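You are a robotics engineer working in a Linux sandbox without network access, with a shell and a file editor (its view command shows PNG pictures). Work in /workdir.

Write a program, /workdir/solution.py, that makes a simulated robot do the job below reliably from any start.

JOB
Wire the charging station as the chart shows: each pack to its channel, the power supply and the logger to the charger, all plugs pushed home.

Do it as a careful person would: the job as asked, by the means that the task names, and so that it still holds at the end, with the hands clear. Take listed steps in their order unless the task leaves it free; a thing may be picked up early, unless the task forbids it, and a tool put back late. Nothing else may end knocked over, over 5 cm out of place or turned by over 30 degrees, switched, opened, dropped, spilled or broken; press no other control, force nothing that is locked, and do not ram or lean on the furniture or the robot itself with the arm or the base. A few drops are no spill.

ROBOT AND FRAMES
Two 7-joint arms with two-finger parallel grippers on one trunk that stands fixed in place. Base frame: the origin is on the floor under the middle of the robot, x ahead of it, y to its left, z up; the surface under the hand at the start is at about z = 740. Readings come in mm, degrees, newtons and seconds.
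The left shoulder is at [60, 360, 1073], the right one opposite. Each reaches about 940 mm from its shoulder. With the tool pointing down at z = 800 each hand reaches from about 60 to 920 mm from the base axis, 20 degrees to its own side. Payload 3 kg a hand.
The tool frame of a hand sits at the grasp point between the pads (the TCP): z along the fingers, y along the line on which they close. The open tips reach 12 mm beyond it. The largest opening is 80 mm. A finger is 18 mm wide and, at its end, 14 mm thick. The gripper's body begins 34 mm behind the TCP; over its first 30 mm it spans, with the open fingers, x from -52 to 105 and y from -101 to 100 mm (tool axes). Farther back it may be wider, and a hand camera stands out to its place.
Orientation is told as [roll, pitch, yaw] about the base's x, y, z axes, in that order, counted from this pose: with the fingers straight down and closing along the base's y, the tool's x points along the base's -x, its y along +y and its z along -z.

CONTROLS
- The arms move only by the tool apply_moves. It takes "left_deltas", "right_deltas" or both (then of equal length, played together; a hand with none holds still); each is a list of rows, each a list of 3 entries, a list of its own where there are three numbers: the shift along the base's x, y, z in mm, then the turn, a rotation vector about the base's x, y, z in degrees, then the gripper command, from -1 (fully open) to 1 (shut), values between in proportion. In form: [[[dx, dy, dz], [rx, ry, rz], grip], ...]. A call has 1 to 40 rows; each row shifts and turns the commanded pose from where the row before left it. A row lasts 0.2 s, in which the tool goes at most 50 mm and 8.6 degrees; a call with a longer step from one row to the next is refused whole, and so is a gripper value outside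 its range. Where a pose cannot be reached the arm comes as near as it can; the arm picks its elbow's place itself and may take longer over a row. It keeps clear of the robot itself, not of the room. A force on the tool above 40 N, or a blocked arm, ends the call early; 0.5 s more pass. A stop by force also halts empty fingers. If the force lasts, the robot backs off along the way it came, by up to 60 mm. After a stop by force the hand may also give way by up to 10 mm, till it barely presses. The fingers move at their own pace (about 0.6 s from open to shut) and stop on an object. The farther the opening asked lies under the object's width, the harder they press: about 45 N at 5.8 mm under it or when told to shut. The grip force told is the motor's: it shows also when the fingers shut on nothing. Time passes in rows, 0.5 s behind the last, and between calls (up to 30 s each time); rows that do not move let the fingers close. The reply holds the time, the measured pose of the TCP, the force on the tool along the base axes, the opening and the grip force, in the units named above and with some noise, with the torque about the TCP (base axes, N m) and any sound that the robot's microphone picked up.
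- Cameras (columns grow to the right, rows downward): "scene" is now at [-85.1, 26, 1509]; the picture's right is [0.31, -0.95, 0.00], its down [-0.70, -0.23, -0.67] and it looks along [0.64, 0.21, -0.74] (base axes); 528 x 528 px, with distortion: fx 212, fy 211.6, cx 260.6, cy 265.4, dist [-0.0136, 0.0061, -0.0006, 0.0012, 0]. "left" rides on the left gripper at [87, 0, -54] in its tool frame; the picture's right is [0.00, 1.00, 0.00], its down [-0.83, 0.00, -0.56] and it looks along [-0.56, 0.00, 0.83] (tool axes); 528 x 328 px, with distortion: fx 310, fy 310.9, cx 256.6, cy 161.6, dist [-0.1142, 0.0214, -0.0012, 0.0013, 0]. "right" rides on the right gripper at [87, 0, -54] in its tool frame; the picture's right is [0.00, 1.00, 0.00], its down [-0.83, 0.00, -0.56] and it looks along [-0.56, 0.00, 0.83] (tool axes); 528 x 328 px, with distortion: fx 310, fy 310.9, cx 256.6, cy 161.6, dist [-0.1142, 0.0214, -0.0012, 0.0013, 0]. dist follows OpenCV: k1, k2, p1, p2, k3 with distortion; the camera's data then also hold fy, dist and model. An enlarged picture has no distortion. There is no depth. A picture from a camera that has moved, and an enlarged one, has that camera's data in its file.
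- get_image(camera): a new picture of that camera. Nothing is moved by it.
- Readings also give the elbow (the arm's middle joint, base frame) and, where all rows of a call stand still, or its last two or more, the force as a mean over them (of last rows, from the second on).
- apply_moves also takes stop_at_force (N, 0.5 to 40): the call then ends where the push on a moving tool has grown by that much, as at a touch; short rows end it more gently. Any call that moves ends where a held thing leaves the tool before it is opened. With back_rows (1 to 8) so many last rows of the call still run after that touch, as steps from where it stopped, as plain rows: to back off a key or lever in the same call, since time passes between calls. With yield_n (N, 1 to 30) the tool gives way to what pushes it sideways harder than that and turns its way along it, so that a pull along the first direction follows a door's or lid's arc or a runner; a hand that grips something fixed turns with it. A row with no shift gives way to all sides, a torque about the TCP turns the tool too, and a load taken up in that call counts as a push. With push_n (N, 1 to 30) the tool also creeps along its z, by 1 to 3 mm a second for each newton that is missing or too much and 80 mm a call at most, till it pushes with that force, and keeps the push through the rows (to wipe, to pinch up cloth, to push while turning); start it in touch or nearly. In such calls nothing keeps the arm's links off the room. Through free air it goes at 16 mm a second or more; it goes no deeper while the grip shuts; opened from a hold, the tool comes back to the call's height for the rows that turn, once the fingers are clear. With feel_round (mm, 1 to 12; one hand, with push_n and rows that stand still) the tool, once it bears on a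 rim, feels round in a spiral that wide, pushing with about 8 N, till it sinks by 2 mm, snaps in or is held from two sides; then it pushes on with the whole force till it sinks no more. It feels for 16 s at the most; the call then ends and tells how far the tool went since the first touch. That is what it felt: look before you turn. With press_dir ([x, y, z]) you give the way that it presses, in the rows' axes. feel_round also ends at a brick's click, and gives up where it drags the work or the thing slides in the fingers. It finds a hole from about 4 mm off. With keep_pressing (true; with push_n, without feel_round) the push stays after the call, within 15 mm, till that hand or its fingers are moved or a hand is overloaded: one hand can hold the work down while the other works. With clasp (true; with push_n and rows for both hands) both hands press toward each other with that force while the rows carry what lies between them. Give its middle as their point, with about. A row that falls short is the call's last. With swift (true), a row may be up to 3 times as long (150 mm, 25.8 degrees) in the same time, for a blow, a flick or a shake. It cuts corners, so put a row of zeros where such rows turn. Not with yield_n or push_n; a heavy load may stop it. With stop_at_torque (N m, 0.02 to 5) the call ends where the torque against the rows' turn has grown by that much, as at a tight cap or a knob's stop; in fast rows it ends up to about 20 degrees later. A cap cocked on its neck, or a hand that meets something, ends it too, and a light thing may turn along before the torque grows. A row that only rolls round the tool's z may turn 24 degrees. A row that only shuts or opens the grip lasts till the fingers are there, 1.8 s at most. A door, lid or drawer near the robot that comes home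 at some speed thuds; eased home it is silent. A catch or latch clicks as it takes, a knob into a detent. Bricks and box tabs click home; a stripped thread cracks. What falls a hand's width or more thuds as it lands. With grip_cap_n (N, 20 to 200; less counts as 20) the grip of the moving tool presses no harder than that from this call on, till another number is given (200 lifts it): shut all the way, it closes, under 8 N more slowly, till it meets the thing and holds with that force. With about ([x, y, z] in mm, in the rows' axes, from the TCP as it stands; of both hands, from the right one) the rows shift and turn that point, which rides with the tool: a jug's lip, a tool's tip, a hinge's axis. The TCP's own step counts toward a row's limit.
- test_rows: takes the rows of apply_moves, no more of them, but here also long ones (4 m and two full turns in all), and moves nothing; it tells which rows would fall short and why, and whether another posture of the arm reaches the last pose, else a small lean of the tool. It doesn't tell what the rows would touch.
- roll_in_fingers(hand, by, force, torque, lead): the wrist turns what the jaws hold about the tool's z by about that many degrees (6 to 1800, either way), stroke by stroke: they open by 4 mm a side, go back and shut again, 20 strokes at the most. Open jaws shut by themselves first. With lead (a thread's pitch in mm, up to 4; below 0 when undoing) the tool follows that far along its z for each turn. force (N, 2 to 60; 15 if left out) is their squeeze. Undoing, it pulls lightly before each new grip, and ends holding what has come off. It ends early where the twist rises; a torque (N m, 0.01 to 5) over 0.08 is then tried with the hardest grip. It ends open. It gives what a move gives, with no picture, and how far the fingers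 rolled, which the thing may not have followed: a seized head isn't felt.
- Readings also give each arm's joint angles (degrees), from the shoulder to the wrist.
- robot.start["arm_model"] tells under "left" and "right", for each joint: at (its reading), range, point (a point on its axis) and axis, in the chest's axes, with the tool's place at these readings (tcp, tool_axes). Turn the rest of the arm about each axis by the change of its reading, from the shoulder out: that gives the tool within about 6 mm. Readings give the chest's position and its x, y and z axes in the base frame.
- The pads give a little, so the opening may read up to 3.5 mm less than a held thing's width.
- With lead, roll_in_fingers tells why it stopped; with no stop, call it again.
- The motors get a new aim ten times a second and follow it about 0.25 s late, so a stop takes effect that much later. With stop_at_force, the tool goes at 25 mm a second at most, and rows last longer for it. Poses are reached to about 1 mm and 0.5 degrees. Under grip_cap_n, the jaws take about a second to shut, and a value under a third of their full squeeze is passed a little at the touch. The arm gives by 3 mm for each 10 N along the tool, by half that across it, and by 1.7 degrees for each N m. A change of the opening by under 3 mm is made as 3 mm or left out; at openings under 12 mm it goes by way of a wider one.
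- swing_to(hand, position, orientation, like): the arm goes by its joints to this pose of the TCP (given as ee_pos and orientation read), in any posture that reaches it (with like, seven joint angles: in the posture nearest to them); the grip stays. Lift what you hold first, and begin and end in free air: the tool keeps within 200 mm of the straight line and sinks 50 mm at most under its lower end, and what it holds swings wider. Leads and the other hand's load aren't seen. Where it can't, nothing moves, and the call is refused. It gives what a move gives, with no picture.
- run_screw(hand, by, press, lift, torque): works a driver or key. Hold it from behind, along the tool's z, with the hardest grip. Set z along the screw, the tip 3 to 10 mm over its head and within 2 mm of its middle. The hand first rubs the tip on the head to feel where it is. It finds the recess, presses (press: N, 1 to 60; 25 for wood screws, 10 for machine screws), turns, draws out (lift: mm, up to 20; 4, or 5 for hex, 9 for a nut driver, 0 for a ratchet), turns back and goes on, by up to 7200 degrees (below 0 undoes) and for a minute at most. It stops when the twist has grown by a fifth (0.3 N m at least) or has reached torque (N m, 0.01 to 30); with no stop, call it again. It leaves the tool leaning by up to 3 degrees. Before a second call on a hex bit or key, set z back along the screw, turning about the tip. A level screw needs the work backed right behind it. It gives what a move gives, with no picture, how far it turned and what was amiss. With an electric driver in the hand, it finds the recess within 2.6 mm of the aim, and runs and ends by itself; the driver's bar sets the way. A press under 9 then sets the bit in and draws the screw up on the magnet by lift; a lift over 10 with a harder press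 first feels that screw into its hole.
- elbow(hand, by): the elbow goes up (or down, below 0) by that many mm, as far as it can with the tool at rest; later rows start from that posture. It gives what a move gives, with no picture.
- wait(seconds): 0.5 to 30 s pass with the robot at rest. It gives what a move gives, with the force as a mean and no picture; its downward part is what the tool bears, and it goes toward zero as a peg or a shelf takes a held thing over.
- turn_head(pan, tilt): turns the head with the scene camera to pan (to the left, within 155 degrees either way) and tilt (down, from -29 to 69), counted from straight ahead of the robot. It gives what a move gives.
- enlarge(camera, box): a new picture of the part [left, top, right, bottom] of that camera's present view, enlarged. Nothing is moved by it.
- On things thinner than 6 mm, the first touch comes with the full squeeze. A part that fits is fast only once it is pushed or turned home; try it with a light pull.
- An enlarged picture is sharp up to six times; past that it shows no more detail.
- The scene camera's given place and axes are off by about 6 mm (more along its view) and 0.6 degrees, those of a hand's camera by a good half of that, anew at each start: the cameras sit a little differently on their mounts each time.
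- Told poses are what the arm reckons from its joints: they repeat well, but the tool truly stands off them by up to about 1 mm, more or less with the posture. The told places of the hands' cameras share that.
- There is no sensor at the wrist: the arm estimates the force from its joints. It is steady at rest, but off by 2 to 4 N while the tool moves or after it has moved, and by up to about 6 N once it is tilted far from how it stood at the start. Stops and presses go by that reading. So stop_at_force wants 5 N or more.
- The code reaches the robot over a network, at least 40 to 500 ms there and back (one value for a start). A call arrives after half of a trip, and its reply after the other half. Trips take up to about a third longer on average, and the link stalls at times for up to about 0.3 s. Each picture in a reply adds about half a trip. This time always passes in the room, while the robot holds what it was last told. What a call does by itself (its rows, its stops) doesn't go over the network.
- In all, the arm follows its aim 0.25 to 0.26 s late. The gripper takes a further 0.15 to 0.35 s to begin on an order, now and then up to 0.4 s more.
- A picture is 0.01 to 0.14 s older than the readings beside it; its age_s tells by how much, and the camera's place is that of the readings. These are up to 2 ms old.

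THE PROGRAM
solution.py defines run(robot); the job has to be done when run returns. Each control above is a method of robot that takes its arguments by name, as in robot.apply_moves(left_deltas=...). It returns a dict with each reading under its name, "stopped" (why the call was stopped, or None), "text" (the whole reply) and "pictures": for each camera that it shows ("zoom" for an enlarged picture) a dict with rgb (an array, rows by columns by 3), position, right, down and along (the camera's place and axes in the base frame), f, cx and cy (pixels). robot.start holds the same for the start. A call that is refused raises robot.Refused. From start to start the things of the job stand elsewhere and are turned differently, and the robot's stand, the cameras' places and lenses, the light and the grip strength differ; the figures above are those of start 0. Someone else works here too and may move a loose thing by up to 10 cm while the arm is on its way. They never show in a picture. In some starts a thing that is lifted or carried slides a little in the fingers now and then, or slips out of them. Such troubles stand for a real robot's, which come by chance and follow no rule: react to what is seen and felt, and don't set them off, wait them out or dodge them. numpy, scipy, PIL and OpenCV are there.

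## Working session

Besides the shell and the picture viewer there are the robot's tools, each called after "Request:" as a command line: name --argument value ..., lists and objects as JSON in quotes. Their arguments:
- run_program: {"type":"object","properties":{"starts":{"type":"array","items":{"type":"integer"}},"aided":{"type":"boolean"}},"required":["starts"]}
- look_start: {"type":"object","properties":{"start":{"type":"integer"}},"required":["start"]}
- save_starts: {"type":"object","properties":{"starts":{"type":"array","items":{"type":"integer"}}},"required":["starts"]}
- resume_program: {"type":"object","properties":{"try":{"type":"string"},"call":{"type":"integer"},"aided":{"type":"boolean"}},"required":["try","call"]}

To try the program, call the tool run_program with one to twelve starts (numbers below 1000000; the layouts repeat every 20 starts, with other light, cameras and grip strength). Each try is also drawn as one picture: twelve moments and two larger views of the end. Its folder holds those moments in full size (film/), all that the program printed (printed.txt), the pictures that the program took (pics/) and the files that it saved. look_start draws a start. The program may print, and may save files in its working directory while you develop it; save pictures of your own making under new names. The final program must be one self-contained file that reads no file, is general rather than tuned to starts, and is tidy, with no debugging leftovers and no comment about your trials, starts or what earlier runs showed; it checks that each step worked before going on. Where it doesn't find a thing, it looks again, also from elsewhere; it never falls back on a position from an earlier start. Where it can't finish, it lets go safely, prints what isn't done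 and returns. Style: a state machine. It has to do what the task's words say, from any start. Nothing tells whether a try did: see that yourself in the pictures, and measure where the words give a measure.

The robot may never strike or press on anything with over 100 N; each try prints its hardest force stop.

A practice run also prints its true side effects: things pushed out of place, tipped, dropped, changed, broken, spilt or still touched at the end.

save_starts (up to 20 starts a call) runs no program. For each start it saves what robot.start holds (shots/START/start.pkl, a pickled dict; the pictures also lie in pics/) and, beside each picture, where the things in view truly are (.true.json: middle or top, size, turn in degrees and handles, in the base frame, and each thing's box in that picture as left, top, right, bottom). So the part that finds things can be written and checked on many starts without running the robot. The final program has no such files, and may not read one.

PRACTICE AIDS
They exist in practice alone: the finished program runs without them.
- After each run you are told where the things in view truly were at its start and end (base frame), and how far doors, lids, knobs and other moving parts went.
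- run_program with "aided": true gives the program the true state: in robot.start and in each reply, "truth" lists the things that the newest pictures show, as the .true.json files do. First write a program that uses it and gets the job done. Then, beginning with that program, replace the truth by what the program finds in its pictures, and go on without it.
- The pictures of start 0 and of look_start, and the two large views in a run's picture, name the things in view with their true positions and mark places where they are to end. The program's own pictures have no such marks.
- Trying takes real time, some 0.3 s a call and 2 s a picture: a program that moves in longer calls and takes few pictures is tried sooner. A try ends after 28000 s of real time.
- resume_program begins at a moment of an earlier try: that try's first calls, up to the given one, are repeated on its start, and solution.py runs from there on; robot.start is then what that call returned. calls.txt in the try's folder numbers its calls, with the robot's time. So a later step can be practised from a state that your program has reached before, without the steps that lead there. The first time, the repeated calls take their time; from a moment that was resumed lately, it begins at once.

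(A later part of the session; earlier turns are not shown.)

```bash
cd /workdir; cat src/c_leads.py src/d_model.py
```

```text
# --------------------------------------------------------------------------
# Seeing plugs and cords
# --------------------------------------------------------------------------
STRIDE = 4.0


def distance_to(mask):
    return cv2.distanceTransform((~mask).astype(np.uint8), cv2.DIST_L2, 5)


def colour_classes(rgb, on_wood, blur):
    """Share of each lead colour in each pixel, judged against the wood around it."""
    rgb = np.maximum(cv2.GaussianBlur(np.asarray(rgb, np.float32), (0, 0), 0.5), 0) + 3
    r, g, b = np.moveaxis(rgb, -1, 0)
    redness, yellowness = 1 - g / r, 1 - b / g
    wood = on_wood & (yellowness > 0.13) & (yellowness < 0.5) & (redness > 0) & (redness < 0.27) & (r > 35)
    typical = np.median(rgb[wood], 0) if wood.sum() > 50 else np.array([130.0, 110.0, 75.0])
    wood = (wood & (b / r < 1.12 * typical[2] / typical[0])).astype(np.float32)
    local = ((cv2.GaussianBlur(rgb * wood[..., None], (0, 0), blur) + 0.01 * typical)
             / (cv2.GaussianBlur(wood, (0, 0), blur) + 0.01)[..., None])
    light = r / local[..., 0]
    black = ramp(light, 0.55, 0.25)
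    yellow = ramp(yellowness - 1 + typical[2] / typical[1], 0.12, 0.36) * ramp(redness, 0.55, 0.42) * ramp(light, 0.3, 0.45)
    red = ramp(redness, 0.28, 0.55) * ramp(yellowness, 0.7, 0.5) * ramp(light, 0.15, 0.3)
    white = ramp(b / r * local[..., 0] / local[..., 2], 1.06, 1.28) * ramp(light, 0.45, 0.7)
    return {'yellow': yellow, 'red': red, 'white': white, 'black': black * (1 - red)}


def bar_surface(rear, front, width, height, squareness, spacing):
    """Middles and outward area vectors of patches that cover a rounded bar along x."""
    half = np.array([front - rear, width, height]) / 2
    middles, areas = [], []
    for axis, side in itertools.product(range(3), (-1, 1)):
        ticks = [[side] if k == axis else np.linspace(-1, 1, max(2, round(2 * half[k] / spacing)) + 1) for k in range(3)]
        p = np.stack(np.meshgrid(*ticks, indexing='ij'), -1).squeeze(axis)
        section = (abs(p[..., 1]) ** squareness + abs(p[..., 2]) ** squareness) ** (1 / squareness)
        p = half * p / ((abs(p[..., 0]) ** 20 + section ** 20) ** (1 / 20))[..., None]
        middle = (p[1:, 1:] + p[:-1, :-1] + p[1:, :-1] + p[:-1, 1:]).reshape(-1, 3) / 4
        area = np.cross(p[1:, 1:] - p[:-1, :-1], p[1:, :-1] - p[:-1, 1:]).reshape(-1, 3) / 2
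        middles.append(middle + [(rear + front) / 2, 0, 0])
        areas.append(area * np.sign((area * middle).sum(1))[:, None])
    return np.vstack(middles), np.vstack(areas)


def plug_parts(kind, spacing):
    """Surfaces of a plug as (colour, weight, middles, areas); the body comes first."""
    rear, shoulder, tip, width = PLUG_SIZE[kind]
    parts = [(kind, 1.0, (rear, shoulder, width, PLUG_HEIGHT, 2 if kind == 'black' else 14)),
             ('black', 1.0, (rear - RELIEF, rear, 7, 7, 2)),
             (CORD_COLOUR[kind], 1.5, (rear - RELIEF - 12, rear - RELIEF, 4, 4, 2))]
    if kind == 'yellow':
        parts.append((kind, 0.6, (shoulder, tip, 14, 7, 14)))
    return [(colour, weight, *bar_surface(*bar, spacing)) for colour, weight, bar in parts]


def cover(view, field, middles, areas, places, axes):
    """Sum of a field over the outline of a surface, for many poses; and the outline's area."""
    points = middles @ axes.transpose(0, 2, 1) + places[:, None]
    sight = view.camera.pos - points
    distance = norm(sight)
    facing = np.maximum((areas @ axes.transpose(0, 2, 1) * sight).sum(-1), 0) / distance
    facing *= (norm(view.camera.pos - places.mean(0)) / distance) ** 2
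    return (sample(field, view.project(points)) * facing).sum(1), facing.sum(1)


def match_plug(view, fields, parts, rows):
    """Evidence for a plug at poses given as rows of (x, y, z, yaw, pitch, roll), and the most that it could be."""
    axes = Rotation.from_euler('ZYX', rows[:, 3:], degrees=True).as_matrix()
    return sum(weight * np.array(cover(view, fields[colour], middles, areas, rows[:, :3], axes))
               for colour, weight, middles, areas in parts)


def climb(score, start, steps, rounds):
    """Maximise a function of many parameter rows at once, by ever finer patterns."""
    best, steps = np.array(start, float), np.array(steps, float)
    pattern = grid(*[(0, -1, 1) if step else [0] for step in steps])
    for _ in range(rounds):
        for _ in range(8):
            values = score(best + pattern * steps)
            if values.argmax() == 0:
                break
            best = best + pattern[values.argmax()] * steps
        steps /= 2
    return best, values.max()


class TableMap:
    """The table top as seen from one place, laid out flat and sorted into colours."""

    def __init__(self, views, x_range, y_range, step, bulky=False):
        self.camera, self.step = views[0].camera, step
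        self.corner = np.array([x_range[1], y_range[1], CORD_RADIUS])
        points = plane_points(self.corner, [0, -1, 0], [-1, 0, 0], (0, np.ptp(y_range)), (0, np.ptp(x_range)), step)
        margins = np.array([view.margin(points) for view in views])
        self.rgb = np.choose(margins.argmax(0)[..., None], [view.colours(points) for view in views])
        x, y = points[..., 0], points[..., 1]
        seen = margins.max(0) > 1
        station = (x > -7.5) & (abs(y) < 345)
        table = seen & ~station & (x > TABLE_FRONT) & (y < TABLE_LEFT)
        self.classes = colour_classes(self.rgb, table, 10 / step)
        foreign = np.where(table, sum(self.classes.values()) + (self.rgb[..., 1] > self.rgb[..., 0] + 15) > 0.3, ~station)
        foreign |= distance_to(foreign) * step < 1.5
        self.bulky = table & (distance_to((distance_to(~foreign) * step > 21) & ~station | bulky) * step < 28) & foreign
        table &= ~self.bulky
        seen &= ~(self.bulky & (y < 0) & (x > TABLE_FRONT + 30))
        for colour, where in (('yellow', seen & (x < 2)), ('red', seen & (x < 2)), ('white', table), ('black', table)):
            self.classes[colour] = self.classes[colour] * where
        self.bare = table * np.clip(1 - sum(self.classes.values()), 0, 1)
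        self.station = station

    def project(self, points):
        sight = np.asarray(points, float) - self.camera.pos
        flat = self.camera.pos[:2] + sight[..., :2] * ((CORD_RADIUS - self.camera.pos[2]) / sight[..., 2])[..., None]
        return (self.corner[:2] - flat)[..., ::-1] / self.step

    def place(self, uv, z):
        """The point at height z that shows at a pixel."""
        flat = self.corner[:2] - np.asarray(uv, float)[..., ::-1] * self.step
        share = (self.camera.pos[2] - np.asarray(z, float)) / (self.camera.pos[2] - CORD_RADIUS)
        xy = self.camera.pos[:2] + (flat - self.camera.pos[:2]) * share[..., None]
        return np.concatenate([xy, np.broadcast_to(z, xy.shape[:-1])[..., None]], -1)

    def outline(self, points, grow=0.0):
        mask = np.zeros(self.bare.shape, np.uint8)
        cv2.fillConvexPoly(mask, cv2.convexHull(np.round(self.project(points)).astype(np.int32)), 1)
        size = 2 * int(grow / self.step) + 1
        return cv2.dilate(mask, np.ones((size, size), np.uint8)) > 0

    def fields(self, kind, spacing, taken=None):
        """Evidence for and against each part of a plug of this kind, pixel by pixel."""
        fields = {}
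        for colour in {kind, 'black', CORD_COLOUR[kind]}:
            others = sum(share for name, share in self.classes.items() if name != colour)
            field = self.classes[colour] - self.bare - 0.25 * others
            if taken is not None:
                field = np.where(taken, -0.5, field)
            fields[colour] = cv2.GaussianBlur(field.astype(np.float32), (0, 0), 0.45 * spacing / self.step)
        return fields

    def fit_plug(self, kind, fields, spacing, starts):
        """Best pose of a plug lying flat, from rows of (x, y, heading); with the share that shows."""
        parts = plug_parts(kind, spacing)

        def match(rows):
            return match_plug(self, fields, parts, np.insert(rows, [2, 3, 3], [PLUG_HEIGHT / 2, 0, 0], 1))

        values = match(starts)[0]
        first = starts[values.argmax()]
        other = abs(wrap(starts[:, 2] - first[2])) > 50
        seeds = [first] + ([starts[other][values[other].argmax()]] if other.any() else [])
        best, _ = max((climb(lambda rows: match(rows)[0], seed, (2, 2, 8), 4) for seed in seeds), key=lambda result: result[1])
        return level_pose([best[0], best[1], PLUG_HEIGHT / 2, wrap(best[2])]), np.divide(*match(best[None]))[0]

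    def find_plugs(self, kind, known):
        """All loose plugs of a kind as (pose, quality), the clearest first.

        Where a plug is known to have lain, a part of it showing is enough.
        """
        taken = np.zeros(self.bare.shape, bool)
        found = []
        for _ in range(14):
            blobs = cv2.GaussianBlur((self.classes[kind] * ~taken).astype(np.float32), (0, 0), 6 / self.step)
            if blobs.max() < 0.42:
                break
            x, y, _ = self.place(np.unravel_index(blobs.argmax(), blobs.shape)[::-1], PLUG_HEIGHT / 2)
            starts = np.array([(*((x, y, 0) + turn(heading) @ (along, across, 0))[:2], heading)
                               for heading, along, across in grid(range(0, 360, 20), (-2, 4, 10), (-3, 0, 3))])
            pose, quality = self.fit_plug(kind, self.fields(kind, 3.0, taken), 3.0, starts)
            if quality > 0.3:
                found.append((pose, quality))
                taken |= self.outline(pose(plug_corners(kind)))
            else:
                taken |= self.outline(grid((x - 4, x + 4), (y - 4, y + 4), [PLUG_HEIGHT / 2]))
        for old in known:
            if all(norm(pose.pos - old.pos) > 13 for pose, _ in found):
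                starts = [*old.pos[:2], old.yaw] + grid(*[range(-9, 10, 3)] * 2, (-15, 0, 15))
                pose, quality = self.fit_plug(kind, self.fields(kind, 3.0), 3.0, starts)
                if quality > 0.15 and all(norm(other.pos - pose.pos) > 13 for other, _ in found):
                    found.append((pose, quality))
        return sorted(found, key=lambda plug: -plug[1])

    def centre_on_cord(self, kind, pose):
        """The sideways shift that brings a hand's pose over the nearest cord of this kind, or None."""
        across = np.arange(-7, 7.1, 0.5)
        flat = Pose([*pose.pos[:2], CORD_RADIUS + 0.5], turn(pose.yaw))
        share = sample(self.classes[CORD_COLOUR[kind]], self.project(flat(grid(range(-4, 5), across, [0]))))
        profile = ndimage.gaussian_filter1d(share.reshape(9, -1).mean(0), 3)
        best = np.argmax(profile - 0.04 * abs(across))
        return across[best] * flat.axes[:, 1] if profile[best] > 0.35 else None

    def follow_cord(self, kind, poses):
        """Follow the cord from the first of these plugs.

        Returns the best pixel path of a cord's length, and (cost, pixel path) of a cord to each other plug.
        """
        own = cv2.GaussianBlur(self.classes[CORD_COLOUR[kind]].astype(np.float32), (0, 0), 1.0 / self.step)
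        toll = (1 - ramp(own, 0.1, 0.85)) * (0.45 + 1.3 * (self.bare + self.station))
        tails = np.array([pose([[PLUG_SIZE[kind][0] - RELIEF - back, 0, 0] for back in (2, 8)]) for pose in poses])
        droop = tails[:, 0, 2] - PLUG_HEIGHT / 2
        tails = self.project(tails)
        outward = np.arctan2(*(tails[:, 1] - tails[:, 0]).T[::-1])
        bends = np.radians([-32, -20, -12, -6, -2.5, 0, 2.5, 6, 12, 20, 32])
        starts = grid((-2, 0, 2), (-2, 0, 2), (-0.25, 0, 0.25))
        uv, angle, cost = tails[0, 0] + starts[:, :2] / self.step, outward[0] + starts[:, 2], 0.1 * norm(starts)
        history, best = [(uv, None)], [(np.inf, 0, 0)] * len(poses)
        for n in range(1, int((CORD_LENGTH + droop[0] + droop.max() + 50) / STRIDE)):
            parent = np.repeat(np.arange(len(cost)), len(bends))
            bend = np.tile(bends, len(cost))
            angle = angle[parent] + bend
            uv = uv[parent] + STRIDE / self.step * np.c_[np.cos(angle), np.sin(angle)]
            cost = cost[parent] + 0.45 + sample(toll - 0.45, uv) + 9 * bend ** 2
            order = np.argsort(cost)
            cells = np.round(np.c_[uv[order] * self.step / 2.5, angle[order] / 0.2]).astype(np.int64)
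            keep = order[np.sort(np.unique(cells @ [1 << 40, 1 << 20, 1], return_index=True)[1])[:600]]
            uv, angle, cost = uv[keep], angle[keep], cost[keep]
            history.append((uv, parent[keep]))
            for k in range(1, len(poses)):
                excess = (n + 1) * STRIDE - CORD_LENGTH - droop[0] - droop[k]
                total = (cost + (excess / (18 + 0.25 * (droop[0] + droop[k]))) ** 2
                         + 0.35 * self.step * norm(uv - tails[k, 0]) + 3 * (1 + np.cos(angle - outward[k])))
                best[k] = min(best[k], (total.min(), n, total.argmin()))

        def path(n, i):
            points = []
            for places, parents in history[n::-1]:
                points.append(places[i])
                i = None if parents is None else parents[i]
            return np.array(points[::-1])

        return path(int(CORD_LENGTH / STRIDE), 0), [(total, path(n, i)) for total, n, i in best[1:]]


def plug_corners(kind):
    rear, shoulder, tip, width = PLUG_SIZE[kind]
    return np.vstack([grid((rear, shoulder), (-width / 2, width / 2), (-PLUG_HEIGHT / 2, PLUG_HEIGHT / 2)),
                      grid([tip], (1.5 - width / 2, width / 2 - 1.5), (-3, 3))])


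def locate_plug(maps, kind, old, sight):
    """The pose of a plug in close views, or None. It may be propped up, hang by its cord or lie on its side.

    old: where it would be if it lay flat, as seen along sight. The last view is the one from the hand's way down.
    """
    parts, corners = plug_parts(kind, 2.5), plug_corners(kind)
    fields = [near.fields(kind, 2.5) for near in maps]

    def match(rows):
        return sum(match_plug(near, field, parts, rows) for near, field in zip(maps, fields))

    def score(rows):
        lowest = rows[:, 2] + (Rotation.from_euler('ZYX', rows[:, 3:], degrees=True).as_matrix()[:, 2] @ corners.T).min(1)
        return match(rows)[0] - 12 * np.minimum(lowest, 0) ** 2 - 0.4 * abs(rows[:, 4]) - 0.15 * abs(rows[:, 5])

    starts = np.array([[*(old([along, across, 0]) + rise * sight / sight[2]), old.yaw + yaw, pitch, roll]
                       for along, across, rise, yaw, pitch, roll in grid(
                           (-5, 0, 5), (-4, 0, 4), (0, 4, 9, 15, 22, 30), (-24, -12, 0, 12, 24), (-15, 0, 20, 40),
                           [0] if kind == 'black' else (0, 90))])
    best, _ = climb(score, starts[score(starts).argmax()], (2, 2, 2, 6, 8, 0 if kind == 'black' else 16), 3)
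    if best[2] < PLUG_HEIGHT / 2 + 3.5 and abs(best[4]) < 9 and abs(best[5]) < 30:
        pose, quality = maps[-1].fit_plug(kind, fields[-1], 2.5, best[None, [0, 1, 3]])
    else:
        pose, quality = Pose(best[:3], turn(best[3], best[4])), np.divide(*match(best[None]))[0]
    astray = norm(np.cross(pose.pos - old.pos, sight / norm(sight)))
    return pose if quality > 0.3 and astray < 9 and abs(wrap(pose.yaw - old.yaw)) < 35 else None


def gauge_plug(view, kind, expected):
    """Pose in the hand's frame of the plug between the fingers, and how clearly its outline shows."""
    rgb = np.maximum(cv2.GaussianBlur(view.rgb.astype(np.float32), (0, 0), 1.0), 0) + 3
    r, g, b = np.moveaxis(rgb, -1, 0)
    if kind == 'yellow':
        share = ramp(1 - b / g, 0.27, 0.42) * ramp(g / r, 0.45, 0.58) * ramp(g / r, 1.15, 1.0)
        share *= ramp(g / np.percentile(g[share >= min(share.max(), 0.9)], 70), 0.35, 0.6)
    elif kind == 'white':
        share = ramp(b / r, 0.66, 0.82) * ramp(g / np.percentile(g, 80), 0.3, 0.5)
    else:
        share = ramp(np.log(r / np.percentile(r, 85)), -0.7, -1.5)
    scale = view.f[0] / norm(view.camera.pos - expected.pos)
    best = np.array([*expected.pos, expected.pitch])
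    prior = best.copy()
    for blur, steps in ((1.3, (1.5, 0.5, 1, 4)), (0.5, (0.6, 0.3, 0.4, 1.5))):
        parts = plug_parts(kind, 1.5 * blur)[:2]
        field = -2.5 * blur * scale ** 2 * ndimage.gaussian_laplace(share, blur * scale)

        def edge_length(rows):
            axes = np.array([turn(0, pitch) for pitch in rows[:, 3]])
            return sum(cover(view, field, middles, areas, rows[:, :3], axes)[0] * (1 if colour == kind else -1)
                       for colour, _, middles, areas in parts)

        def score(rows):
            return edge_length(rows) - (((rows - prior) / (4, 1, 4, 10)) ** 2).sum(1)

        if blur > 1:
            starts = prior + grid(range(-6, 7, 3), [0], range(-8, 9, 2), range(-24, 25, 6))
            best = starts[score(starts).argmax()]
        best, _ = climb(score, best, steps, 3)
    return Pose(best[:3], turn(0, best[3])), edge_length(best[None])[0]


# --------------------------------------------------------------------------
# What lies on the table
# --------------------------------------------------------------------------
class Plug:
    """One end of a lead."""

    def __init__(self, kind):
        self.kind = kind
        self.mate = None
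        self.pose = None        # where it was last seen or left
        self.seen = False
        self.handled = False    # its lead was moved since the last survey
        self.socket = None      # the socket that it sits in
        self.goal = None        # the socket that it is meant for
        self.firm = False       # it has snapped in and is not suspected of having come out
        self.pressed = False    # no lead was moved since it was last pushed home
        self.cord = None        # points along its cord, from this end on
        self.whole = False      # the cord could be followed to the mate
        self.doubt = 0.0        # how little of its cord shows where it should begin
        self.under = {}         # for each other plug, how much its cord weighs on this one's
        self.threading = {}     # for each other plug, the signed count of its cord's crossings over this one's
        self.beneath = set()    # plugs whose cords run over this plug
        self.tries = []         # grasps that were tried on it

    @property
    def tail(self):
        return self.pose([PLUG_SIZE[self.kind][0] - RELIEF, 0, 0])


class Way(enum.Enum):
    """Ways to take a plug."""
    PLUG_IN = 'by its body, to plug it in'
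    SHIFT = 'by its body, to lay it down in a better place'
    PULL = 'by its cord, to draw it into the open'
    PRESS = 'by its body, to press it home again'
    UNPLUG = 'by its body, to take it out of a wrong socket'


def join(first, second):
    first.mate, second.mate = second, first


def match_plugs(table, plugs):
    """Tell which of the plugs in view is which, by their cords and by where they last were.

    Two leads exchange ends if their cords clearly show that they were mixed up.
    """
    kind = plugs[0].kind
    loose = [plug for plug in plugs if plug.socket is None]
    found = table.find_plugs(kind, [plug.pose for plug in loose if plug.pose])[:min(len(loose) + 2, 9)] if loose else []
    seated = [plug for plug in plugs if plug.socket is not None]
    poses = [pose for pose, _ in found] + [plug.pose for plug in seated]
    absent = len(poses)
    link = np.full((absent + 1, absent + 1), 40.0)
    stretches, paths = [], {}
    for i, pose in enumerate(poses):
        others = [j for j in range(absent) if j != i]
        stretch, results = table.follow_cord(kind, [pose] + [poses[j] for j in others])
        stretches.append(stretch)
        for j, (cost, path) in zip(others, results):
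            paths[i, j] = cost, path
    for i, j in itertools.combinations(range(absent), 2):
        cost, path = paths[i, j]
        if paths[j, i][0] < cost:
            cost, path = paths[j, i][0], paths[j, i][1][::-1]
        paths[i, j], paths[j, i] = (cost, path), (cost, path[::-1])
        link[i, j] = link[j, i] = min(cost, 40) + 0.01 * norm(poses[i].pos - poses[j].pos)

    def surprise(plug, pose):
        if plug.pose is None:
            return 0.0
        moved = norm(pose.pos - plug.pose.pos)
        return np.interp(moved, (0, 5, 40, 150, 600), (0, 0.5, 8, 12, 20)) * (0.4 if plug.handled else 1)

    choices = list(range(len(found))) + [absent] * max(len(loose) - len(found), 0)
    orders = np.array(list(itertools.permutations(choices, len(loose))), int)
    index = {plug: orders[:, n] for n, plug in enumerate(loose)}
    index.update({plug: np.full(len(orders), len(found) + n) for n, plug in enumerate(seated)})
    total = sum(link[index[plug], index[plug.mate]] for plug in plugs) / 2
    for plug in loose:
        costs = [surprise(plug, pose) + 40 * (1 - quality) for pose, quality in found]
        total = total + np.array(costs + [40.0] * (len(seated) + 1))[index[plug]]
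    chosen = {plug: rows[total.argmin()] for plug, rows in index.items()}
    for a, b in itertools.permutations(plugs, 2):
        now, other = ([link[chosen[p], chosen[q]] for p, q in ends]
                      for ends in (((a, a.mate), (b, b.mate)), ((a, b), (a.mate, b.mate))))
        if b is not a.mate and max(other) < 17 and sum(other) < sum(now) - 9:
            join(a.mate, b.mate)
            join(a, b)
    for plug, i in chosen.items():
        plug.seen = i != absent
        cost, path = paths.get((i, chosen[plug.mate]), (np.inf, None))
        plug.whole = cost < 38
        plug.cord = path if plug.whole else stretches[i][:36] if plug.seen else None
        if plug.seen:
            plug.pose, plug.handled = poses[i], False
            plug.doubt = 1 - sample(table.classes[CORD_COLOUR[kind]], stretches[i][2:12]).mean() + 0.2 * (not plug.whole)
    for plug in plugs:
        if plug.mate.seen and not plug.seen:
            guess_from_cord(table, plug, stretches[chosen[plug.mate]])


def guess_from_cord(table, plug, path):
    """Put a plug that does not show at the end of the cord that comes from its mate."""
    inner, tail = table.place(path[[-4, -1]], PLUG_HEIGHT / 2)
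    plug.pose = Pose(tail, turn(np.degrees(np.arctan2(*(tail - inner)[1::-1])))) @ Pose([24, 0, 0], np.eye(3))
    plug.cord, plug.mate.cord = path[::-1], path
    plug.whole = plug.mate.whole = plug.handled = True


def sort_layers(table, plugs):
    """Where two cords cross, tell from the colour there which of them lies on top.

    A crossing weighs the more, the nearer it is to the two plugs.
    """
    for plug, other in itertools.permutations(plugs, 2):
        plug.under[other] = plug.threading[other] = 0
        if other is plug.mate or plug.cord is None or other.cord is None:
            continue
        apart = norm(plug.cord[:, None] - other.cord) * table.step
        runs, count = ndimage.label(ndimage.binary_dilation(apart.min(1) < 2.9))
        shown = [sample(table.classes[CORD_COLOUR[end.kind]], plug.cord) * (apart.min(1) < 2.9) for end in (other, plug)]
        mine, theirs = STRIDE * np.arange(len(plug.cord)), STRIDE * apart.argmin(1)
        weight = (0.35 + 0.65 * ramp(mine, 260, 100)) * (0.6 + ramp(theirs, 150, 30) * (other.socket is None))
        signs = np.r_[crossings(*(table.place(end.cord, 0.0) for end in (plug, other))), 0]
        for run in (runs == n for n in range(1, count + 1)):
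            lead = (shown[0] - shown[1])[run & (apart.min(1) < 2.9)]
            covered = ramp(lead.max() + lead.min(), -0.3, 0.3)
            plug.under[other] = max(plug.under[other], covered * weight[run].max())
            plug.threading[other] += covered * signs[run].sum()


def hanging_height(end, along):
    """Height of a cord at some distance from the plug at this pose."""
    span = 35 if end.pos[2] < SOCKET_Z / 2 else 230
    return CORD_RADIUS + (end.pos[2] - CORD_RADIUS) * np.cos(np.pi / 2 * ramp(along, 0, span)) ** 2


def raise_cords(table, plugs):
    """Turn the cords' pixel paths into points, lifted where they leave a plug or climb over one."""
    lying = [plug for plug in plugs if plug.seen and plug.socket is None]
    for plug in plugs:
        plug.beneath = set()
    for plug in plugs:
        if plug.cord is None:
            continue
        path = plug.cord
        along = STRIDE * np.arange(len(path))
        z = np.maximum(hanging_height(plug.pose, along), hanging_height(plug.mate.pose, along[::-1]) if plug.whole else 0)
        shows = sample(table.classes[CORD_COLOUR[plug.kind]], path) > 0.5
        for under in lying:
            rear, shoulder, _, width = PLUG_SIZE[under.kind]
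            x, y, _ = under.pose.inverse()(table.place(path, np.maximum(z, PLUG_HEIGHT + CORD_RADIUS))).T
            over = shows & (x > rear) & (x < shoulder + 3) & (abs(y) < width / 2)
            if under in (plug, plug.mate):
                over &= (along if under is plug else along[::-1]) > 40
            if over.sum() >= 2:
                under.beneath.add(plug)
                gap = abs(along[:, None] - along[over]).min(1)
                z = np.maximum(z, CORD_RADIUS + PLUG_HEIGHT * np.cos(np.pi / 2 * ramp(gap, 0, 55)) ** 2)
        plug.cord = table.place(path, z)


class Obstacles:
    """What is on the table around one plug: solid things as heights on a grid of 1 mm, cords as points."""
    CORNER = np.array([-400, -540])

    def __init__(self, table, plugs, around):
        self.z = np.zeros((560, 1080), np.float32)
        rows = [np.zeros((0, 5))]
        for plug in plugs:
            if plug.cord is not None:
                along = STRIDE * np.arange(len(plug.cord))
                ends = [(plug, along), (plug.mate, along[::-1])][:1 + plug.whole]
                rows.append(np.c_[plug.cord, np.min([arc + 999 * (end.socket is None) for end, arc in ends], 0),
                                  np.min([arc + 999 * (end is not around) for end, arc in ends], 0)])
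            if plug.seen and plug is not around:
                rear = PLUG_SIZE[plug.kind][0]
                self.add_solid(plug.pose(plug_corners(plug.kind)), plug.pose.pos[2] + PLUG_HEIGHT / 2)
                self.add_solid(plug.pose(grid((rear, rear - RELIEF), (-3, 3), [0])), plug.pose.pos[2] + 3.5)
        rows = np.vstack(rows)
        self.cords = rows[:, :3]
        self.play = rows[:, 3]      # length of cord to the nearest plug that sits in a socket
        self.own = rows[:, 4]       # length of cord to the plug itself
        self.loops = [plug for plug in plugs if plug.whole and None not in (plug.socket, plug.mate.socket)]
        for front, middle, half, top in STATION_BLOCKS:
            self.add_solid(grid((front, 150), (middle - half, middle + half), [0]), top)
        places = table.place(np.argwhere(table.bulky)[:, ::-1], 10.0)
        cells = self.cells(places[places[:, 1] < 0])
        self.z[cells] = np.maximum(self.z[cells], 30)
        self.tight, self.loose = (cv2.dilate(self.z, cv2.getStructuringElement(cv2.MORPH_ELLIPSE, (n, n))) for n in (3, 9))
        taken = self.z > 0
        taken[self.cells(self.cords[self.own > 140])] = True
        self.room = distance_to(taken)

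    def cells(self, points):
        index = np.round(points[..., :2] - self.CORNER).astype(int)
        return np.clip(index[..., 0], 0, len(self.z) - 1), np.clip(index[..., 1], 0, self.z.shape[1] - 1)

    def add_solid(self, corners, top):
        mask = np.zeros(self.z.shape, np.uint8)
        cv2.fillConvexPoly(mask, cv2.convexHull(np.stack(self.cells(corners)[::-1], -1).astype(np.int32)), 1)
        np.maximum(self.z, mask * np.float32(top), out=self.z)

    def clearance(self, pose, opening):
        """How far a hand must be raised to clear the solid things, and how narrowly it then passes them."""
        tips, rest = (pose(points) for points in hand_underside(opening))
        at_tips, at_rest = self.cells(tips), self.cells(rest)
        rise = max(0, (self.tight[at_tips] + 0.3 - tips[:, 2]).max(), (self.tight[at_rest] + 2 - rest[:, 2]).max())
        graze = (max(0, (self.loose[at_tips] - tips[:, 2]).max() - rise)
                 + max(0, (self.loose[at_rest] + 4 - rest[:, 2]).max() - rise))
        return rise, min(graze, 14.0)

    def cords_around(self, pose, chosen):
        """The chosen cord points near a hand: how far ahead and to the left of its fingertips, how high, and their play."""
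        x, y, z = ((self.cords - pose([0, 0, -FINGER_TIP]) * [1, 1, 0]) @ turn(pose.yaw)).T
        near = chosen & (np.hypot(x, y) < 70)
        return x[near], y[near], z[near], self.play[near]

    def cords_beside(self, pose, chosen):
        """Sideways offset, height and play of the chosen cord points that lie abreast of the fingers."""
        x, y, z, play = self.cords_around(pose, chosen)
        abreast = (x < 11.5) & (x > z * np.tan(np.radians(pose.pitch)) - 11.5)
        return y[abreast], z[abreast], play[abreast]


@functools.lru_cache(None)
def hand_underside(opening):
    """Points of the fingertips with the gap between them, and of the rest of the hand."""
    inner = opening / 2
    tips = grid(np.linspace(-9, 9, 7), np.linspace(0, inner + FINGER, 11), [-FINGER_TIP])
    rest = np.vstack([grid((-10, -5, 0, 5, 10), [inner + y], [z]) for y, z in ((14, 5), (17, 9), (20, 13), (23, 18), (26, 22))]
                     + [grid([-9], inner + np.array([0, 7, 14]), (0, 12, 24)),
                        grid((-22, 22), np.linspace(0, 101, 14), [34]), grid((-31, 31), np.linspace(0, 101, 14), [50]),
                        grid((30, 52), (0, 16), [46]), grid((-105, -97, -80), (0, 8, 16), [48])])
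    return [np.vstack([points, points * [1, -1, 1]]) for points in (tips, rest)]
```

```bash
cd /workdir; cat src/e_plan.py
```

```text
# --------------------------------------------------------------------------
# Planning
# --------------------------------------------------------------------------
class Grasp:
    """A way to take a plug: the hand's pose on it, the opening, and where the hand is to take it."""

    def __init__(self, plug, way, cost, pose, opening, end=None):
        self.plug, self.way, self.pose, self.opening, self.end = plug, way, pose, opening, end
        self.arm = None
        self.hold = pose.inverse() @ plug.pose      # the plug in the hand's frame
        self.across = 0.0                           # how far the hand is set beside a cord
        self.entry = None                           # offset at which the shut fingers come down between raised cords
        self.slide = None                           # the way to draw the plug out before lifting it
        self.crowded = False                        # raised cords may cling to the fingers
        self.misses = 0                             # pushes that did not bring the plug home
        self.cost = cost + sum(1 + 6 * self.likeness(old) for old in plug.tries if old.way is way)

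    def follow(self, pose):
        """Carry the grasp over to where the plug turns out to be, without tilting the hand too far."""
        hand = pose @ self.plug.pose.inverse() @ self.pose
        pitch = np.clip(hand.pitch, min(self.pose.pitch, -21), 8)
        rise = max(tip_drop(pitch) + 1 - hand.pos[2], 0)
        self.pose, self.plug.pose = Pose(hand.pos + [0, 0, rise], turn(hand.yaw, pitch)), pose
        self.hold = Pose([0, 0, -rise], turn(0, hand.pitch - pitch)) @ self.hold

    def likeness(self, other):
        return np.exp(-(norm(self.pose.pos - other.pose.pos) / 14) ** 2 - ((self.opening - other.opening) / 6) ** 2
                      - (wrap(self.pose.yaw - other.pose.yaw) / 25) ** 2)


def tip_drop(tilt):
    """How far the lowest edge of the fingers lies under the grasp point."""
    return FINGER_TIP * np.cos(np.radians(tilt)) + 9 * np.sin(np.radians(abs(tilt)))


def with_tips_at(pose, z):
    return pose.shifted([0, 0, z + tip_drop(pose.pitch) - pose.pos[2]])


ENTRIES = grid((0, -12, 12, -24, 24), range(-30, 31, 2), [0])


def find_entry(obstacles, pose, opening, raised):
    """Where shut fingers can come down between raised cords, to push them aside: (cost, offset)."""
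    x, y, z, play = obstacles.cords_around(pose, raised)
    lean = (z - SWEEP_Z) * np.tan(np.radians(-pose.pitch))

    def gaps(offsets, half_width):
        ahead = x - offsets[:, :1]
        return np.maximum(np.maximum(ahead, -ahead - lean) - 9, abs(y - offsets[:, 1:2]) - half_width) - CORD_RADIUS

    pushed = gaps(ENTRIES[:1] * 0, opening / 2 + FINGER)[0] < 0
    gap = gaps(ENTRIES, FINGER).min(1, initial=99)
    bending = (0.6 * norm(ENTRIES) + opening / 2) / (play[pushed].min(initial=999) + 8)
    costs = (1.5 + 0.03 * norm(ENTRIES) + 0.04 * abs(ENTRIES[:, 0]) + 0.5 * np.maximum(6 - gap, 0) + 3 * bending
             + 3 * ramp(z[pushed].min(initial=99) - SWEEP_Z, 6, 0) + 99 * ((gap < -1) | (bending > 1)))
    low = with_tips_at(pose, SWEEP_Z)
    for n in np.argsort(costs)[:12]:
        offset = turn(pose.yaw) @ ENTRIES[n]
        if costs[n] < 99 and all(obstacles.clearance(low.shifted(share * offset), 0)[0] == 0 for share in (1, 0.5)):
            return costs[n], offset
    return np.inf, None


def body_grasps(obstacles, plug, way):
    """Grasps on the plug's body with their costs.

    Fingertips may stand on cords, but none may come between them; cords above the plug can be pushed aside first.
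    """
    width = PLUG_SIZE[plug.kind][3]
    if way is Way.PLUG_IN:
        options = grid((0, -8, 8, -16, 16, -24, 24), (TILT, 21, 10), (-8, -11), (6, 3, 10), (0, -2.5, 2.5))
    else:
        options = grid((0, -15, 15, -30, 30, 180, 165, 195), (5, TILT, 24), (-5, -11, 1, 7), (6, 3, 10), [0])
    x, y, z = plug.pose.inverse()(obstacles.cords[obstacles.own > 30]).T
    overhung = (((x > 0) & (x < 23) & (abs(y) < width / 2 + 4) & (z > 4)).any()
                or obstacles.loose[obstacles.cells(plug.pose(grid((5, 11, 17), (-6, 0, 6), [0])))].max() > PLUG_HEIGHT + 1)
    others = obstacles.own > 14
    raised = others & (obstacles.cords[:, 2] > SWEEP_Z + 0.5)
    grasps = []
    for (askew, tilt, along, slack, across), sweep in itertools.product(options, (False, True)):
        skew = np.radians(abs(wrap(2 * askew) / 2))
        opening = round(width / np.cos(skew) + 18 * np.tan(skew) + 2 * (slack + abs(across)))
        pose = Pose([*plug.pose([along, across, 0])[:2], tip_drop(tilt) + 1.0], turn(wrap(plug.pose.yaw + askew), -tilt))
        y, z, play = obstacles.cords_beside(pose, others & ~(raised & sweep))
        beyond = abs(y) - opening / 2
        nearest_raised, nearest = beyond[z > 6].min(initial=99), beyond.min(initial=99)
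        least_play = play[(z > 6) & (beyond < FINGER + 1)].min(initial=999)
        if nearest_raised < 2 or least_play < 25 or abs(pose.yaw) > 125:
            continue
        rise, graze = obstacles.clearance(pose, opening)
        rise = max(rise, 3.3 * (nearest < FINGER + 2))
        highest = 5.3 - 9 * np.sin(np.radians(tilt)) - 1 if plug.kind == 'black' else 4.2
        if rise > highest:
            continue
        entry_cost, entry = find_entry(obstacles, pose, opening, raised) if sweep else (0, None)
        cost = (2 * rise / highest + 0.25 * graze + np.interp(nearest_raised, (2, 7, 14, 22), (8, 4, 2.5, 0))
                + 4 * ramp(least_play, 70, 25) + ramp(nearest, 21, 16) + 14 * skew ** 2 + 0.2 * abs(slack - 6)
                + 0.15 * abs(across) + 0.08 * abs(tilt - options[0, 1]) + 0.12 * abs(along - options[0, 2])
                + 2 * bool(plug.beneath) + entry_cost)
        if cost < np.inf:
            grasp = Grasp(plug, way, cost, pose.shifted([0, 0, rise]), opening)
            square = Pose(plug.pose([along, 0, grasp.pose.pos[2] - PLUG_HEIGHT / 2]),
                          turn(plug.pose.yaw + 180 * round(askew / 180), -tilt))
            grasp.hold, grasp.entry = square.inverse() @ plug.pose, entry
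            grasp.crowded = sweep or overhung or nearest_raised < 22
            if overhung and along < 0:
                grasp.slide = -32 * plug.pose.axes[:, 0]
            grasps.append(grasp)
    return grasps


def spot_costs(obstacles, plug, places):
    """How bad each place would be for this plug to lie in."""
    x, y = places[..., 0], places[..., 1]
    return (np.interp(obstacles.room[obstacles.cells(places)], (0, 12, 20, 34), (16, 12, 4, 0))
            + 0.15 * np.maximum(x + 75, 0) + 0.05 * np.maximum(-190 - x, 0) + 0.2 * np.maximum(abs(y) - 335, 0)
            + 0.006 * abs(y - SOCKET_Y[plug.goal]) + 0.01 * norm(places - plug.pose.pos)
            + 0.03 * np.maximum(norm(places - plug.mate.tail) - 220, 0))


def best_pull(obstacles, plug, i):
    """The best way to draw a plug into the open by point i of its cord: (cost, shift of the hand)."""
    cord = plug.cord
    ahead = cord[i - 2] - cord[i + 2]
    heading = np.degrees(np.arctan2(ahead[1], ahead[0]))
    pulls = np.array([length * turn(direction)[:, 0] for length in (40, 60, 80, 105)
                      for direction in (heading + 180, heading + 155, heading + 205, 180, 150, 210, 115, 245)])
    chain = np.repeat(np.vstack([cord[i::-max(2, i // 8)], plug.pose.pos])[None], len(pulls), 0)
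    links = norm(np.diff(chain[0], axis=0))
    raised = obstacles.cords[(obstacles.cords[:, 2] > 9) & (obstacles.play < 999), :2]
    gaps, shares = np.full(len(pulls), 99.0), np.linspace(0.125, 1, 8)
    for share in shares:
        chain[:, 0] = cord[i] + share * pulls
        for n, link in enumerate(links):
            toward = chain[:, n + 1] - chain[:, n]
            chain[:, n + 1] = chain[:, n] + toward * (link / norm(toward))[:, None]
        gaps = np.minimum(gaps, norm(chain[:, :1, :2] - raised).min(1, initial=99) + np.maximum(25 - share * norm(pulls), 0))
    nose, (x, y, _) = chain[:, -1] - chain[:, -2], chain[:, 0].T
    strain = norm(chain[:, 0] - plug.mate.tail) - (CORD_LENGTH - STRIDE * i - 30)
    costs = (spot_costs(obstacles, plug, chain[:, -1]) + 2 * np.arctan2(nose[:, 1], nose[:, 0]) ** 2 + 7 * ramp(gaps, 14, 3)
             + 0.2 * np.maximum(TABLE_FRONT + 40 - x, 0) + 0.3 * np.maximum(x + 70, 0) + 0.2 * np.maximum(abs(y) - 350, 0)
             + np.maximum(strain, 0) * (0.1 if plug.mate.socket is None else 1))
    for end in obstacles.loops:
        hooked = norm((cord[i] + shares[:, None, None] * pulls)[..., None, :2] - end.cord[:, :2]).min((0, 2)) < 18
        spanned = norm(chain[:, 0] - end.tail) + norm(chain[:, 0] - end.mate.tail)
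        costs += 0.3 * hooked * np.maximum(spanned - (CORD_LENGTH - 68), 0)
    return costs.min(), pulls[costs.argmin()]


def cord_grasps(obstacles, plug):
    """Grasps on the cord behind the plug, each with the pull that brings the plug into the open."""
    cord, grasps = plug.cord, []
    for i in range(2, min(len(cord) - 3, 62), 2):
        if cord[i, 2] > 9:
            continue
        ahead = cord[i - 2] - cord[i + 2]
        heading = np.degrees(np.arctan2(ahead[1], ahead[0]))
        pull_cost, pull = best_pull(obstacles, plug, i)
        for askew, tilt, (opening, across) in itertools.product(
                (0, -15, 15), (0, 12), ((13, 0), (12, -3), (12, 3), (26, -8), (26, 8))):
            axes = turn(wrap(2 * (heading + askew)) / 2, -tilt)
            opening += round(0.3 * abs(askew))
            pose = Pose([*cord[i, :2], tip_drop(tilt) + 0.4] + across * axes[:, 1], axes)
            others = abs(obstacles.own - STRIDE * i) > 24
            y, z, play = obstacles.cords_beside(pose, others)
            beyond, low = abs(y) - opening / 2, z < SWEEP_Z + 0.5
            along = low & (beyond < -2.5)
            overlap = FINGER + CORD_RADIUS - beyond[low & ~along].min(initial=99)
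            if overlap > 2.5 or (play[along] < 999).any():
                continue
            rise, graze = obstacles.clearance(pose, opening)
            cost = (7 + 0.6 * pull_cost + 0.25 * graze + np.interp(overlap, (-5, 0, 2.5), (0, 2, 6)) + 3 * along.any()
                    + 0.05 * abs(askew) + 0.05 * tilt + 0.3 * abs(across) + 0.012 * STRIDE * i + 99 * rise)
            entry = None
            if (beyond[~low] < FINGER + 4).any():
                entry_cost, entry = find_entry(obstacles, pose, opening, others & (obstacles.cords[:, 2] > SWEEP_Z + 0.5))
                cost += entry_cost + 3
            if cost < 40:
                end = Pose(pose.pos + pull, turn(pose.yaw - np.clip(pose.yaw / 2, -15, 15), -tilt))
                grasps.append(Grasp(plug, Way.PULL, cost, pose, opening, end))
                grasps[-1].entry, grasps[-1].across = entry, across
    return grasps


def choose_arm(grasps, arms, goal_of):
    """The cheapest of the grasps that an arm can reach, both on the table and at its goal."""
    best = None
    for grasp in sorted(grasps, key=lambda grasp: grasp.cost):
        if best and grasp.cost > best.cost:
            break
        poses = (grasp.pose, goal_of(grasp))
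        margin, arm = max(((min(arm.reach(pose) for pose in poses), arm) for arm in arms), key=lambda pair: pair[0])
        grasp.cost += 0.04 * max(35 - margin, 0)
        if margin > 5 and (best is None or grasp.cost < best.cost):
            grasp.arm, best = arm, grasp
    return best


def find_spot(obstacles, plug, arm, arms):
    """The best place within this arm's reach to lay a plug down for the next grasp: (cost, place)."""
    spots = grid(range(-210, -59, 10), range(-340, 341, 10), [PLUG_HEIGHT / 2])
    costs = spot_costs(obstacles, plug, spots)
    upright = Pose([-8, 0, 9], turn(0, -TILT))
    inserter = max(arms, key=lambda other: other.reach(seated_pose(plug.goal) @ upright))
    n = next((n for n in np.argsort(costs) if min(a.reach(upright.shifted(spots[n])) for a in (arm, inserter)) > 30), 0)
    return costs[n], spots[n]


def plan_grasp(table, plugs, plug, arms):
    """The best way to bring this plug nearer to its socket, or None."""
    obstacles = Obstacles(table, plugs, plug)
    if not plug.seen:
        return choose_arm(cord_grasps(obstacles, plug), arms, lambda grasp: grasp.end)
    seat = seated_pose(plug.goal)
    plans = [choose_arm(body_grasps(obstacles, plug, Way.PLUG_IN), arms, lambda grasp: seat @ grasp.hold.inverse())]
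    if plans[0] is None or plans[0].cost > 7:
        shifts = body_grasps(obstacles, plug, Way.SHIFT)
        for arm in arms:
            cost, spot = find_spot(obstacles, plug, arm, arms)
            options = [copy.copy(grasp) for grasp in shifts]
            for grasp in options:
                backward = grasp.hold.axes[0, 0] < 0
                grasp.end = Pose(spot, turn(np.copysign(70, plug.pose.yaw) * backward)) @ grasp.hold.inverse()
                grasp.cost += 7 + 0.6 * cost + 4 * backward
            plans.append(choose_arm(options, [arm], lambda grasp: grasp.end))
        plans.append(choose_arm(cord_grasps(obstacles, plug), arms, lambda grasp: grasp.end))
    return min(filter(None, plans), key=lambda plan: plan.cost, default=None)


def likely_cord(first, second):
    """Roughly how the cord will come to lie between two plugs at these poses."""
    tails = np.array([pose([-25, 0, 0]) for pose in (first, second)]) * [1, 1, 0]
    span = tails[0] - tails[1]
    side = np.array([0, np.copysign(1, span[1]), 0])
    back = np.cross(span, [0, 0, 1]) * -side[1] / max(norm(span), 1) - [1, 0, 0]
    back /= norm(back)
    bend = tails.mean(0) + back * np.sqrt(max((0.46 * CORD_LENGTH) ** 2 - (norm(span) / 2) ** 2, 900))
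    across = np.cross([0, 0, 1], back) * -side[1]
    s = np.linspace(0, 1, 30)[:, None]
    legs = [(1 - s) ** 3 * tail + 3 * s * (1 - s) ** 2 * (tail - 65 * pose.axes[:, 0])
            + 3 * s ** 2 * (1 - s) * (bend + 40 * sign * across) + s ** 3 * bend
            for tail, pose, sign in zip(tails, (first, second), (1, -1))]
    for leg, pose in zip(legs, (first, second)):
        leg[:, 2] = hanging_height(pose, norm(leg - leg[0]))
    return np.vstack([legs[0], legs[1][::-1]])


def gap_to(cord, plug):
    """Distance from a plug's body to a cord, as seen from above."""
    return norm(cord[:, None, :2] - plug.pose(grid((-15, -5, 5), [0], [0]))[:, :2]).min()


def burial(cord, plug):
    """How much a raised cord along these points hinders the grasp of a plug.

    It is hard to push aside close to the sockets, and far from them, where it comes down to the table.
    """
    x = plug.pose.pos[0]
    gap = gap_to(cord, plug) - 16 * ramp(x, -60, -30)
    return np.interp(x, (-160, -120, -65, -35), (6.5, 3.5, 3.5, 8)) * np.interp(gap, (8, 20, 32, 48), (1, 0.7, 0.2, 0))


def side_of(plug):
    """1 for the left end of a lead, -1 for the right one: so plugged in, the cord has no loop."""
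    if not plug.whole:
        return np.copysign(1, plug.mate.pose.inverse()(plug.pose.pos)[1] - plug.pose.inverse()(plug.mate.pose.pos)[1])
    steps = np.diff(np.vstack([plug.pose.pos, plug.cord[2:-2:2], plug.mate.pose.pos]), axis=0)
    return np.copysign(1, wrap(np.diff(np.degrees(np.arctan2(steps[:, 1], steps[:, 0])))).sum())


def future_cord(lead, goals, moved):
    """The cord from a lead's first end to its second, once these plugs were plugged in."""
    if lead[0].whole and not moved:
        return lead[0].cord
    return likely_cord(*(seated_pose(goals[end]) if end in moved else end.pose for end in lead))


def swing(plug, goals):
    """How much a loose mate swings round and creeps forward when this plug goes to its socket."""
    ahead, aside, _ = abs(socket_place(goals[plug]) - plug.pose.pos)
    return ramp(aside, 70, 170) + 0.3 * ramp(ahead, 60, 130)


def parting(lead, other, goals):
    """How hard two leads would pull at each other if they were linked, from 0 to 1."""
    return ramp(abs(sum(SOCKET_Y[goals[a]] - SOCKET_Y[goals[b]] for a, b in zip(lead, other))) / 2, 150, 320)


def own_cost(order, goals):
    """Cost of plugging in the loose ends of one lead in this order."""
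    if len(order) < 2:
        return 0
    first, second = order
    apart = (SOCKET_Y[goals[first]] - second.pose.pos[1]) * side_of(first)
    return (9 * ramp(apart, 25, -15) + 0.02 * max(apart - 200, 0) + 3 * swing(first, goals) * ramp(second.pose.pos[0], -130, -60)
            + burial(likely_cord(seated_pose(goals[first]), second.pose)[:20], second))


def move_cost(plug, lead, goals, moved, cord):
    """What another lead adds to the cost of plugging in a plug, once these of its ends were moved and it lies along cord."""
    socket_y = SOCKET_Y[goals[plug]]
    loose = [end for end in lead if end.socket is None and end not in moved]
    if moved:
        crossed = plug.cord is not None and norm(cord[:, None, :2] - plug.cord[:, :2]).min() < 8
        hindrance = burial(cord, plug)
    else:
        crossed = max(plug.under[end] for end in lead)
        hindrance = max(7 * bool(plug.beneath & set(lead)), burial(cord, plug) * (0.3 if len(loose) == 2 else 1))
    hindrance += sum(5 * ramp(norm(end.pose.pos - plug.pose.pos), 38, 22) for end in loose)
    travel = 0.5 + 0.5 * ramp(abs(socket_y - plug.pose.pos[1]), 20, 200)
    first, last = sorted(((plug.pose.pos[1] + plug.mate.pose.pos[1]) / 2, (socket_y + SOCKET_Y[goals[plug.mate]]) / 2))
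    ploughed = ramp(min(last, cord[:, 1].max()) - max(first, cord[:, 1].min()), -20, 60)
    return (hindrance + crossed * travel * (0.5 + 3.5 * len(loose) + 6 * parting((plug, plug.mate), lead, goals))
            + 1.2 * ploughed * len(loose) + 1.2 * (len(loose) == 1))


def pair_costs(pair, goals):
    """A function that tells what two leads cost each other when their loose ends are plugged in in some order.

    A lead that is moved stays under the other as often as it was; any new crossing has it on top.
    What is left over in crossings of both kinds links the two leads.
    """
    @functools.lru_cache(None)
    def cord(k, moved):
        return future_cord(pair[k], goals, moved)

    @functools.lru_cache(None)
    def step(plug, k, moved):
        return move_cost(plug, pair[k], goals, moved, cord(k, moved))

    @functools.lru_cache(None)
    def crossing_sum(*moved):
        return crossings(cord(0, moved[0]), cord(1, moved[1])).sum()

    def cost(order):
        under = [pair[0][0].threading[pair[1][0]], -pair[1][0].threading[pair[0][0]]]
        moved, total = [frozenset(), frozenset()], 0
        for plug in order:
            other = int(plug in pair[0])
            total += step(plug, other, moved[other])
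            if plug.mate.socket is None and not moved[1 - other]:
                total += 4 * swing(plug, goals) * sum(ramp(norm(end.pose.pos - plug.mate.pose.pos), 55, 28)
                                                      for end in set(pair[other]) - moved[other] if end.socket is None)
            moved[1 - other] |= {plug}
            under[other] = crossing_sum(*moved) - under[1 - other]
        links = (abs(under[0]) + abs(under[1]) - abs(sum(under))) / 2
        return total + links * (7 + 25 * parting(*pair, goals))

    return cost


def share_sockets(leads, partner):
    """All ways to give the leads their sockets, the left end to the left one: (cost, goal of each plug)."""
    fresh = [(a, b) if side_of(a) > 0 else (b, a) for a, b in leads if a.socket is None and b.socket is None]
    settled = {}
    for end in itertools.chain(*leads):
        if end.socket is not None:
            settled.update({end: end.socket, end.mate: partner[end.socket]})
    free = [pair for pair in partner.items() if pair[0] < pair[1] and pair[0] not in settled.values()]
    for share in itertools.permutations(free, len(fresh)):
        if all(lead[0].kind == SOCKET_KIND[pair[0]] for lead, pair in zip(fresh, share)):
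            goals = dict(zip(itertools.chain(*fresh), itertools.chain(*share)))
            cost = sum(0.6 * ((end.pose.pos[1] - SOCKET_Y[goal]) / 100) ** 2 for end, goal in goals.items())
            yield cost, {**settled, **goals}


def order_tables(leads, loose, goals):
    """For each lead and each two leads: the numbers of their loose ends, and the cost of each order of these."""
    groups = [(lead, lambda order: own_cost(order, goals)) for lead in leads]
    groups += [(a + b, pair_costs((a, b), goals)) for a, b in itertools.combinations(leads, 2)]
    for plugs, cost in groups:
        ends = [end for end in plugs if end in loose]
        if ends:
            table = np.zeros((len(ends),) * len(ends))
            for order in itertools.permutations(range(len(ends))):
                table[order] = cost([ends[n] for n in order])
            yield [loose.index(end) for end in ends], table


def improve_order(tables, order):
    """Swap stretches of an order, all but its first plug, for as long as that helps: (cost, order)."""
    count = len(order)
    swaps = np.array([range(count)] + [np.r_[:i, j:k, i:j, k:count] for i, j, k in itertools.combinations(range(1, count + 1), 3)])
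    while True:
        turns = np.argsort(order[swaps])
        costs = sum(table[tuple(np.argsort(turns[:, ends]).T)] for ends, table in tables)
        if costs.min() > costs[0] - 1e-6:
            return costs[0], order
        order = order[swaps[costs.argmin()]]


def rank_plugs(leads, partner):
    """Search the orders of plugging in, for the one that tangles and buries least.

    Returns, for each loose plug, the cost of the whole job when it goes next, and the goals for that case.
    """
    loose = [end for lead in leads for end in lead if end.socket is None]
    options, best = {}, (np.inf, np.arange(len(loose)))
    shares = sorted(share_sockets(leads, partner), key=lambda share: share[0])
    for cost, goals in [share for share in shares if share[0] < shares[0][0] + 8]:
        tables = list(order_tables(leads, loose, goals))
        for attempt, first in itertools.product(range(3), range(len(loose))):
            rest = best[1] if attempt == 2 else np.random.default_rng(attempt).permutation(len(loose))
            total, order = improve_order(tables, np.r_[first, rest[rest != first]])
            best = min(best, (cost + total, order), key=lambda found: found[0])
            if cost + total < options.get(first, [np.inf])[0]:
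                options[first] = cost + total, loose[first], goals
    return sorted(options.values(), key=lambda option: option[0])


def plan_next(table, plugs, partner, arms):
    """The grasp that serves the whole job best, or None."""
    leads = [(a, b) for a, b in itertools.combinations(plugs, 2) if a.mate is b and a.pose and b.pose]
    least, best = np.inf, None
    for total, plug, goals in rank_plugs(leads, partner):
        plug.goal = goals[plug]
        total += 1.2 * len(plug.tries) + 6 * (not plug.seen)
        if total < least and plug.cord is not None and len(plug.tries) < MOST_TRIES:
            grasp = plan_grasp(table, plugs, plug, arms)
            if grasp and total + 0.3 * grasp.cost < least:
                least, best = total + 0.3 * grasp.cost, grasp
    return best


def misplaced(plugs, partner):
    """The seated plugs that join, or are bound to join, sockets that do not belong together."""
    owner = {plug.socket: plug for plug in plugs if plug.socket is not None}
    return [plug for socket, plug in owner.items()
            if plug.mate.socket not in (None, partner[socket]) or owner.get(partner[socket], plug.mate) is not plug.mate]
```

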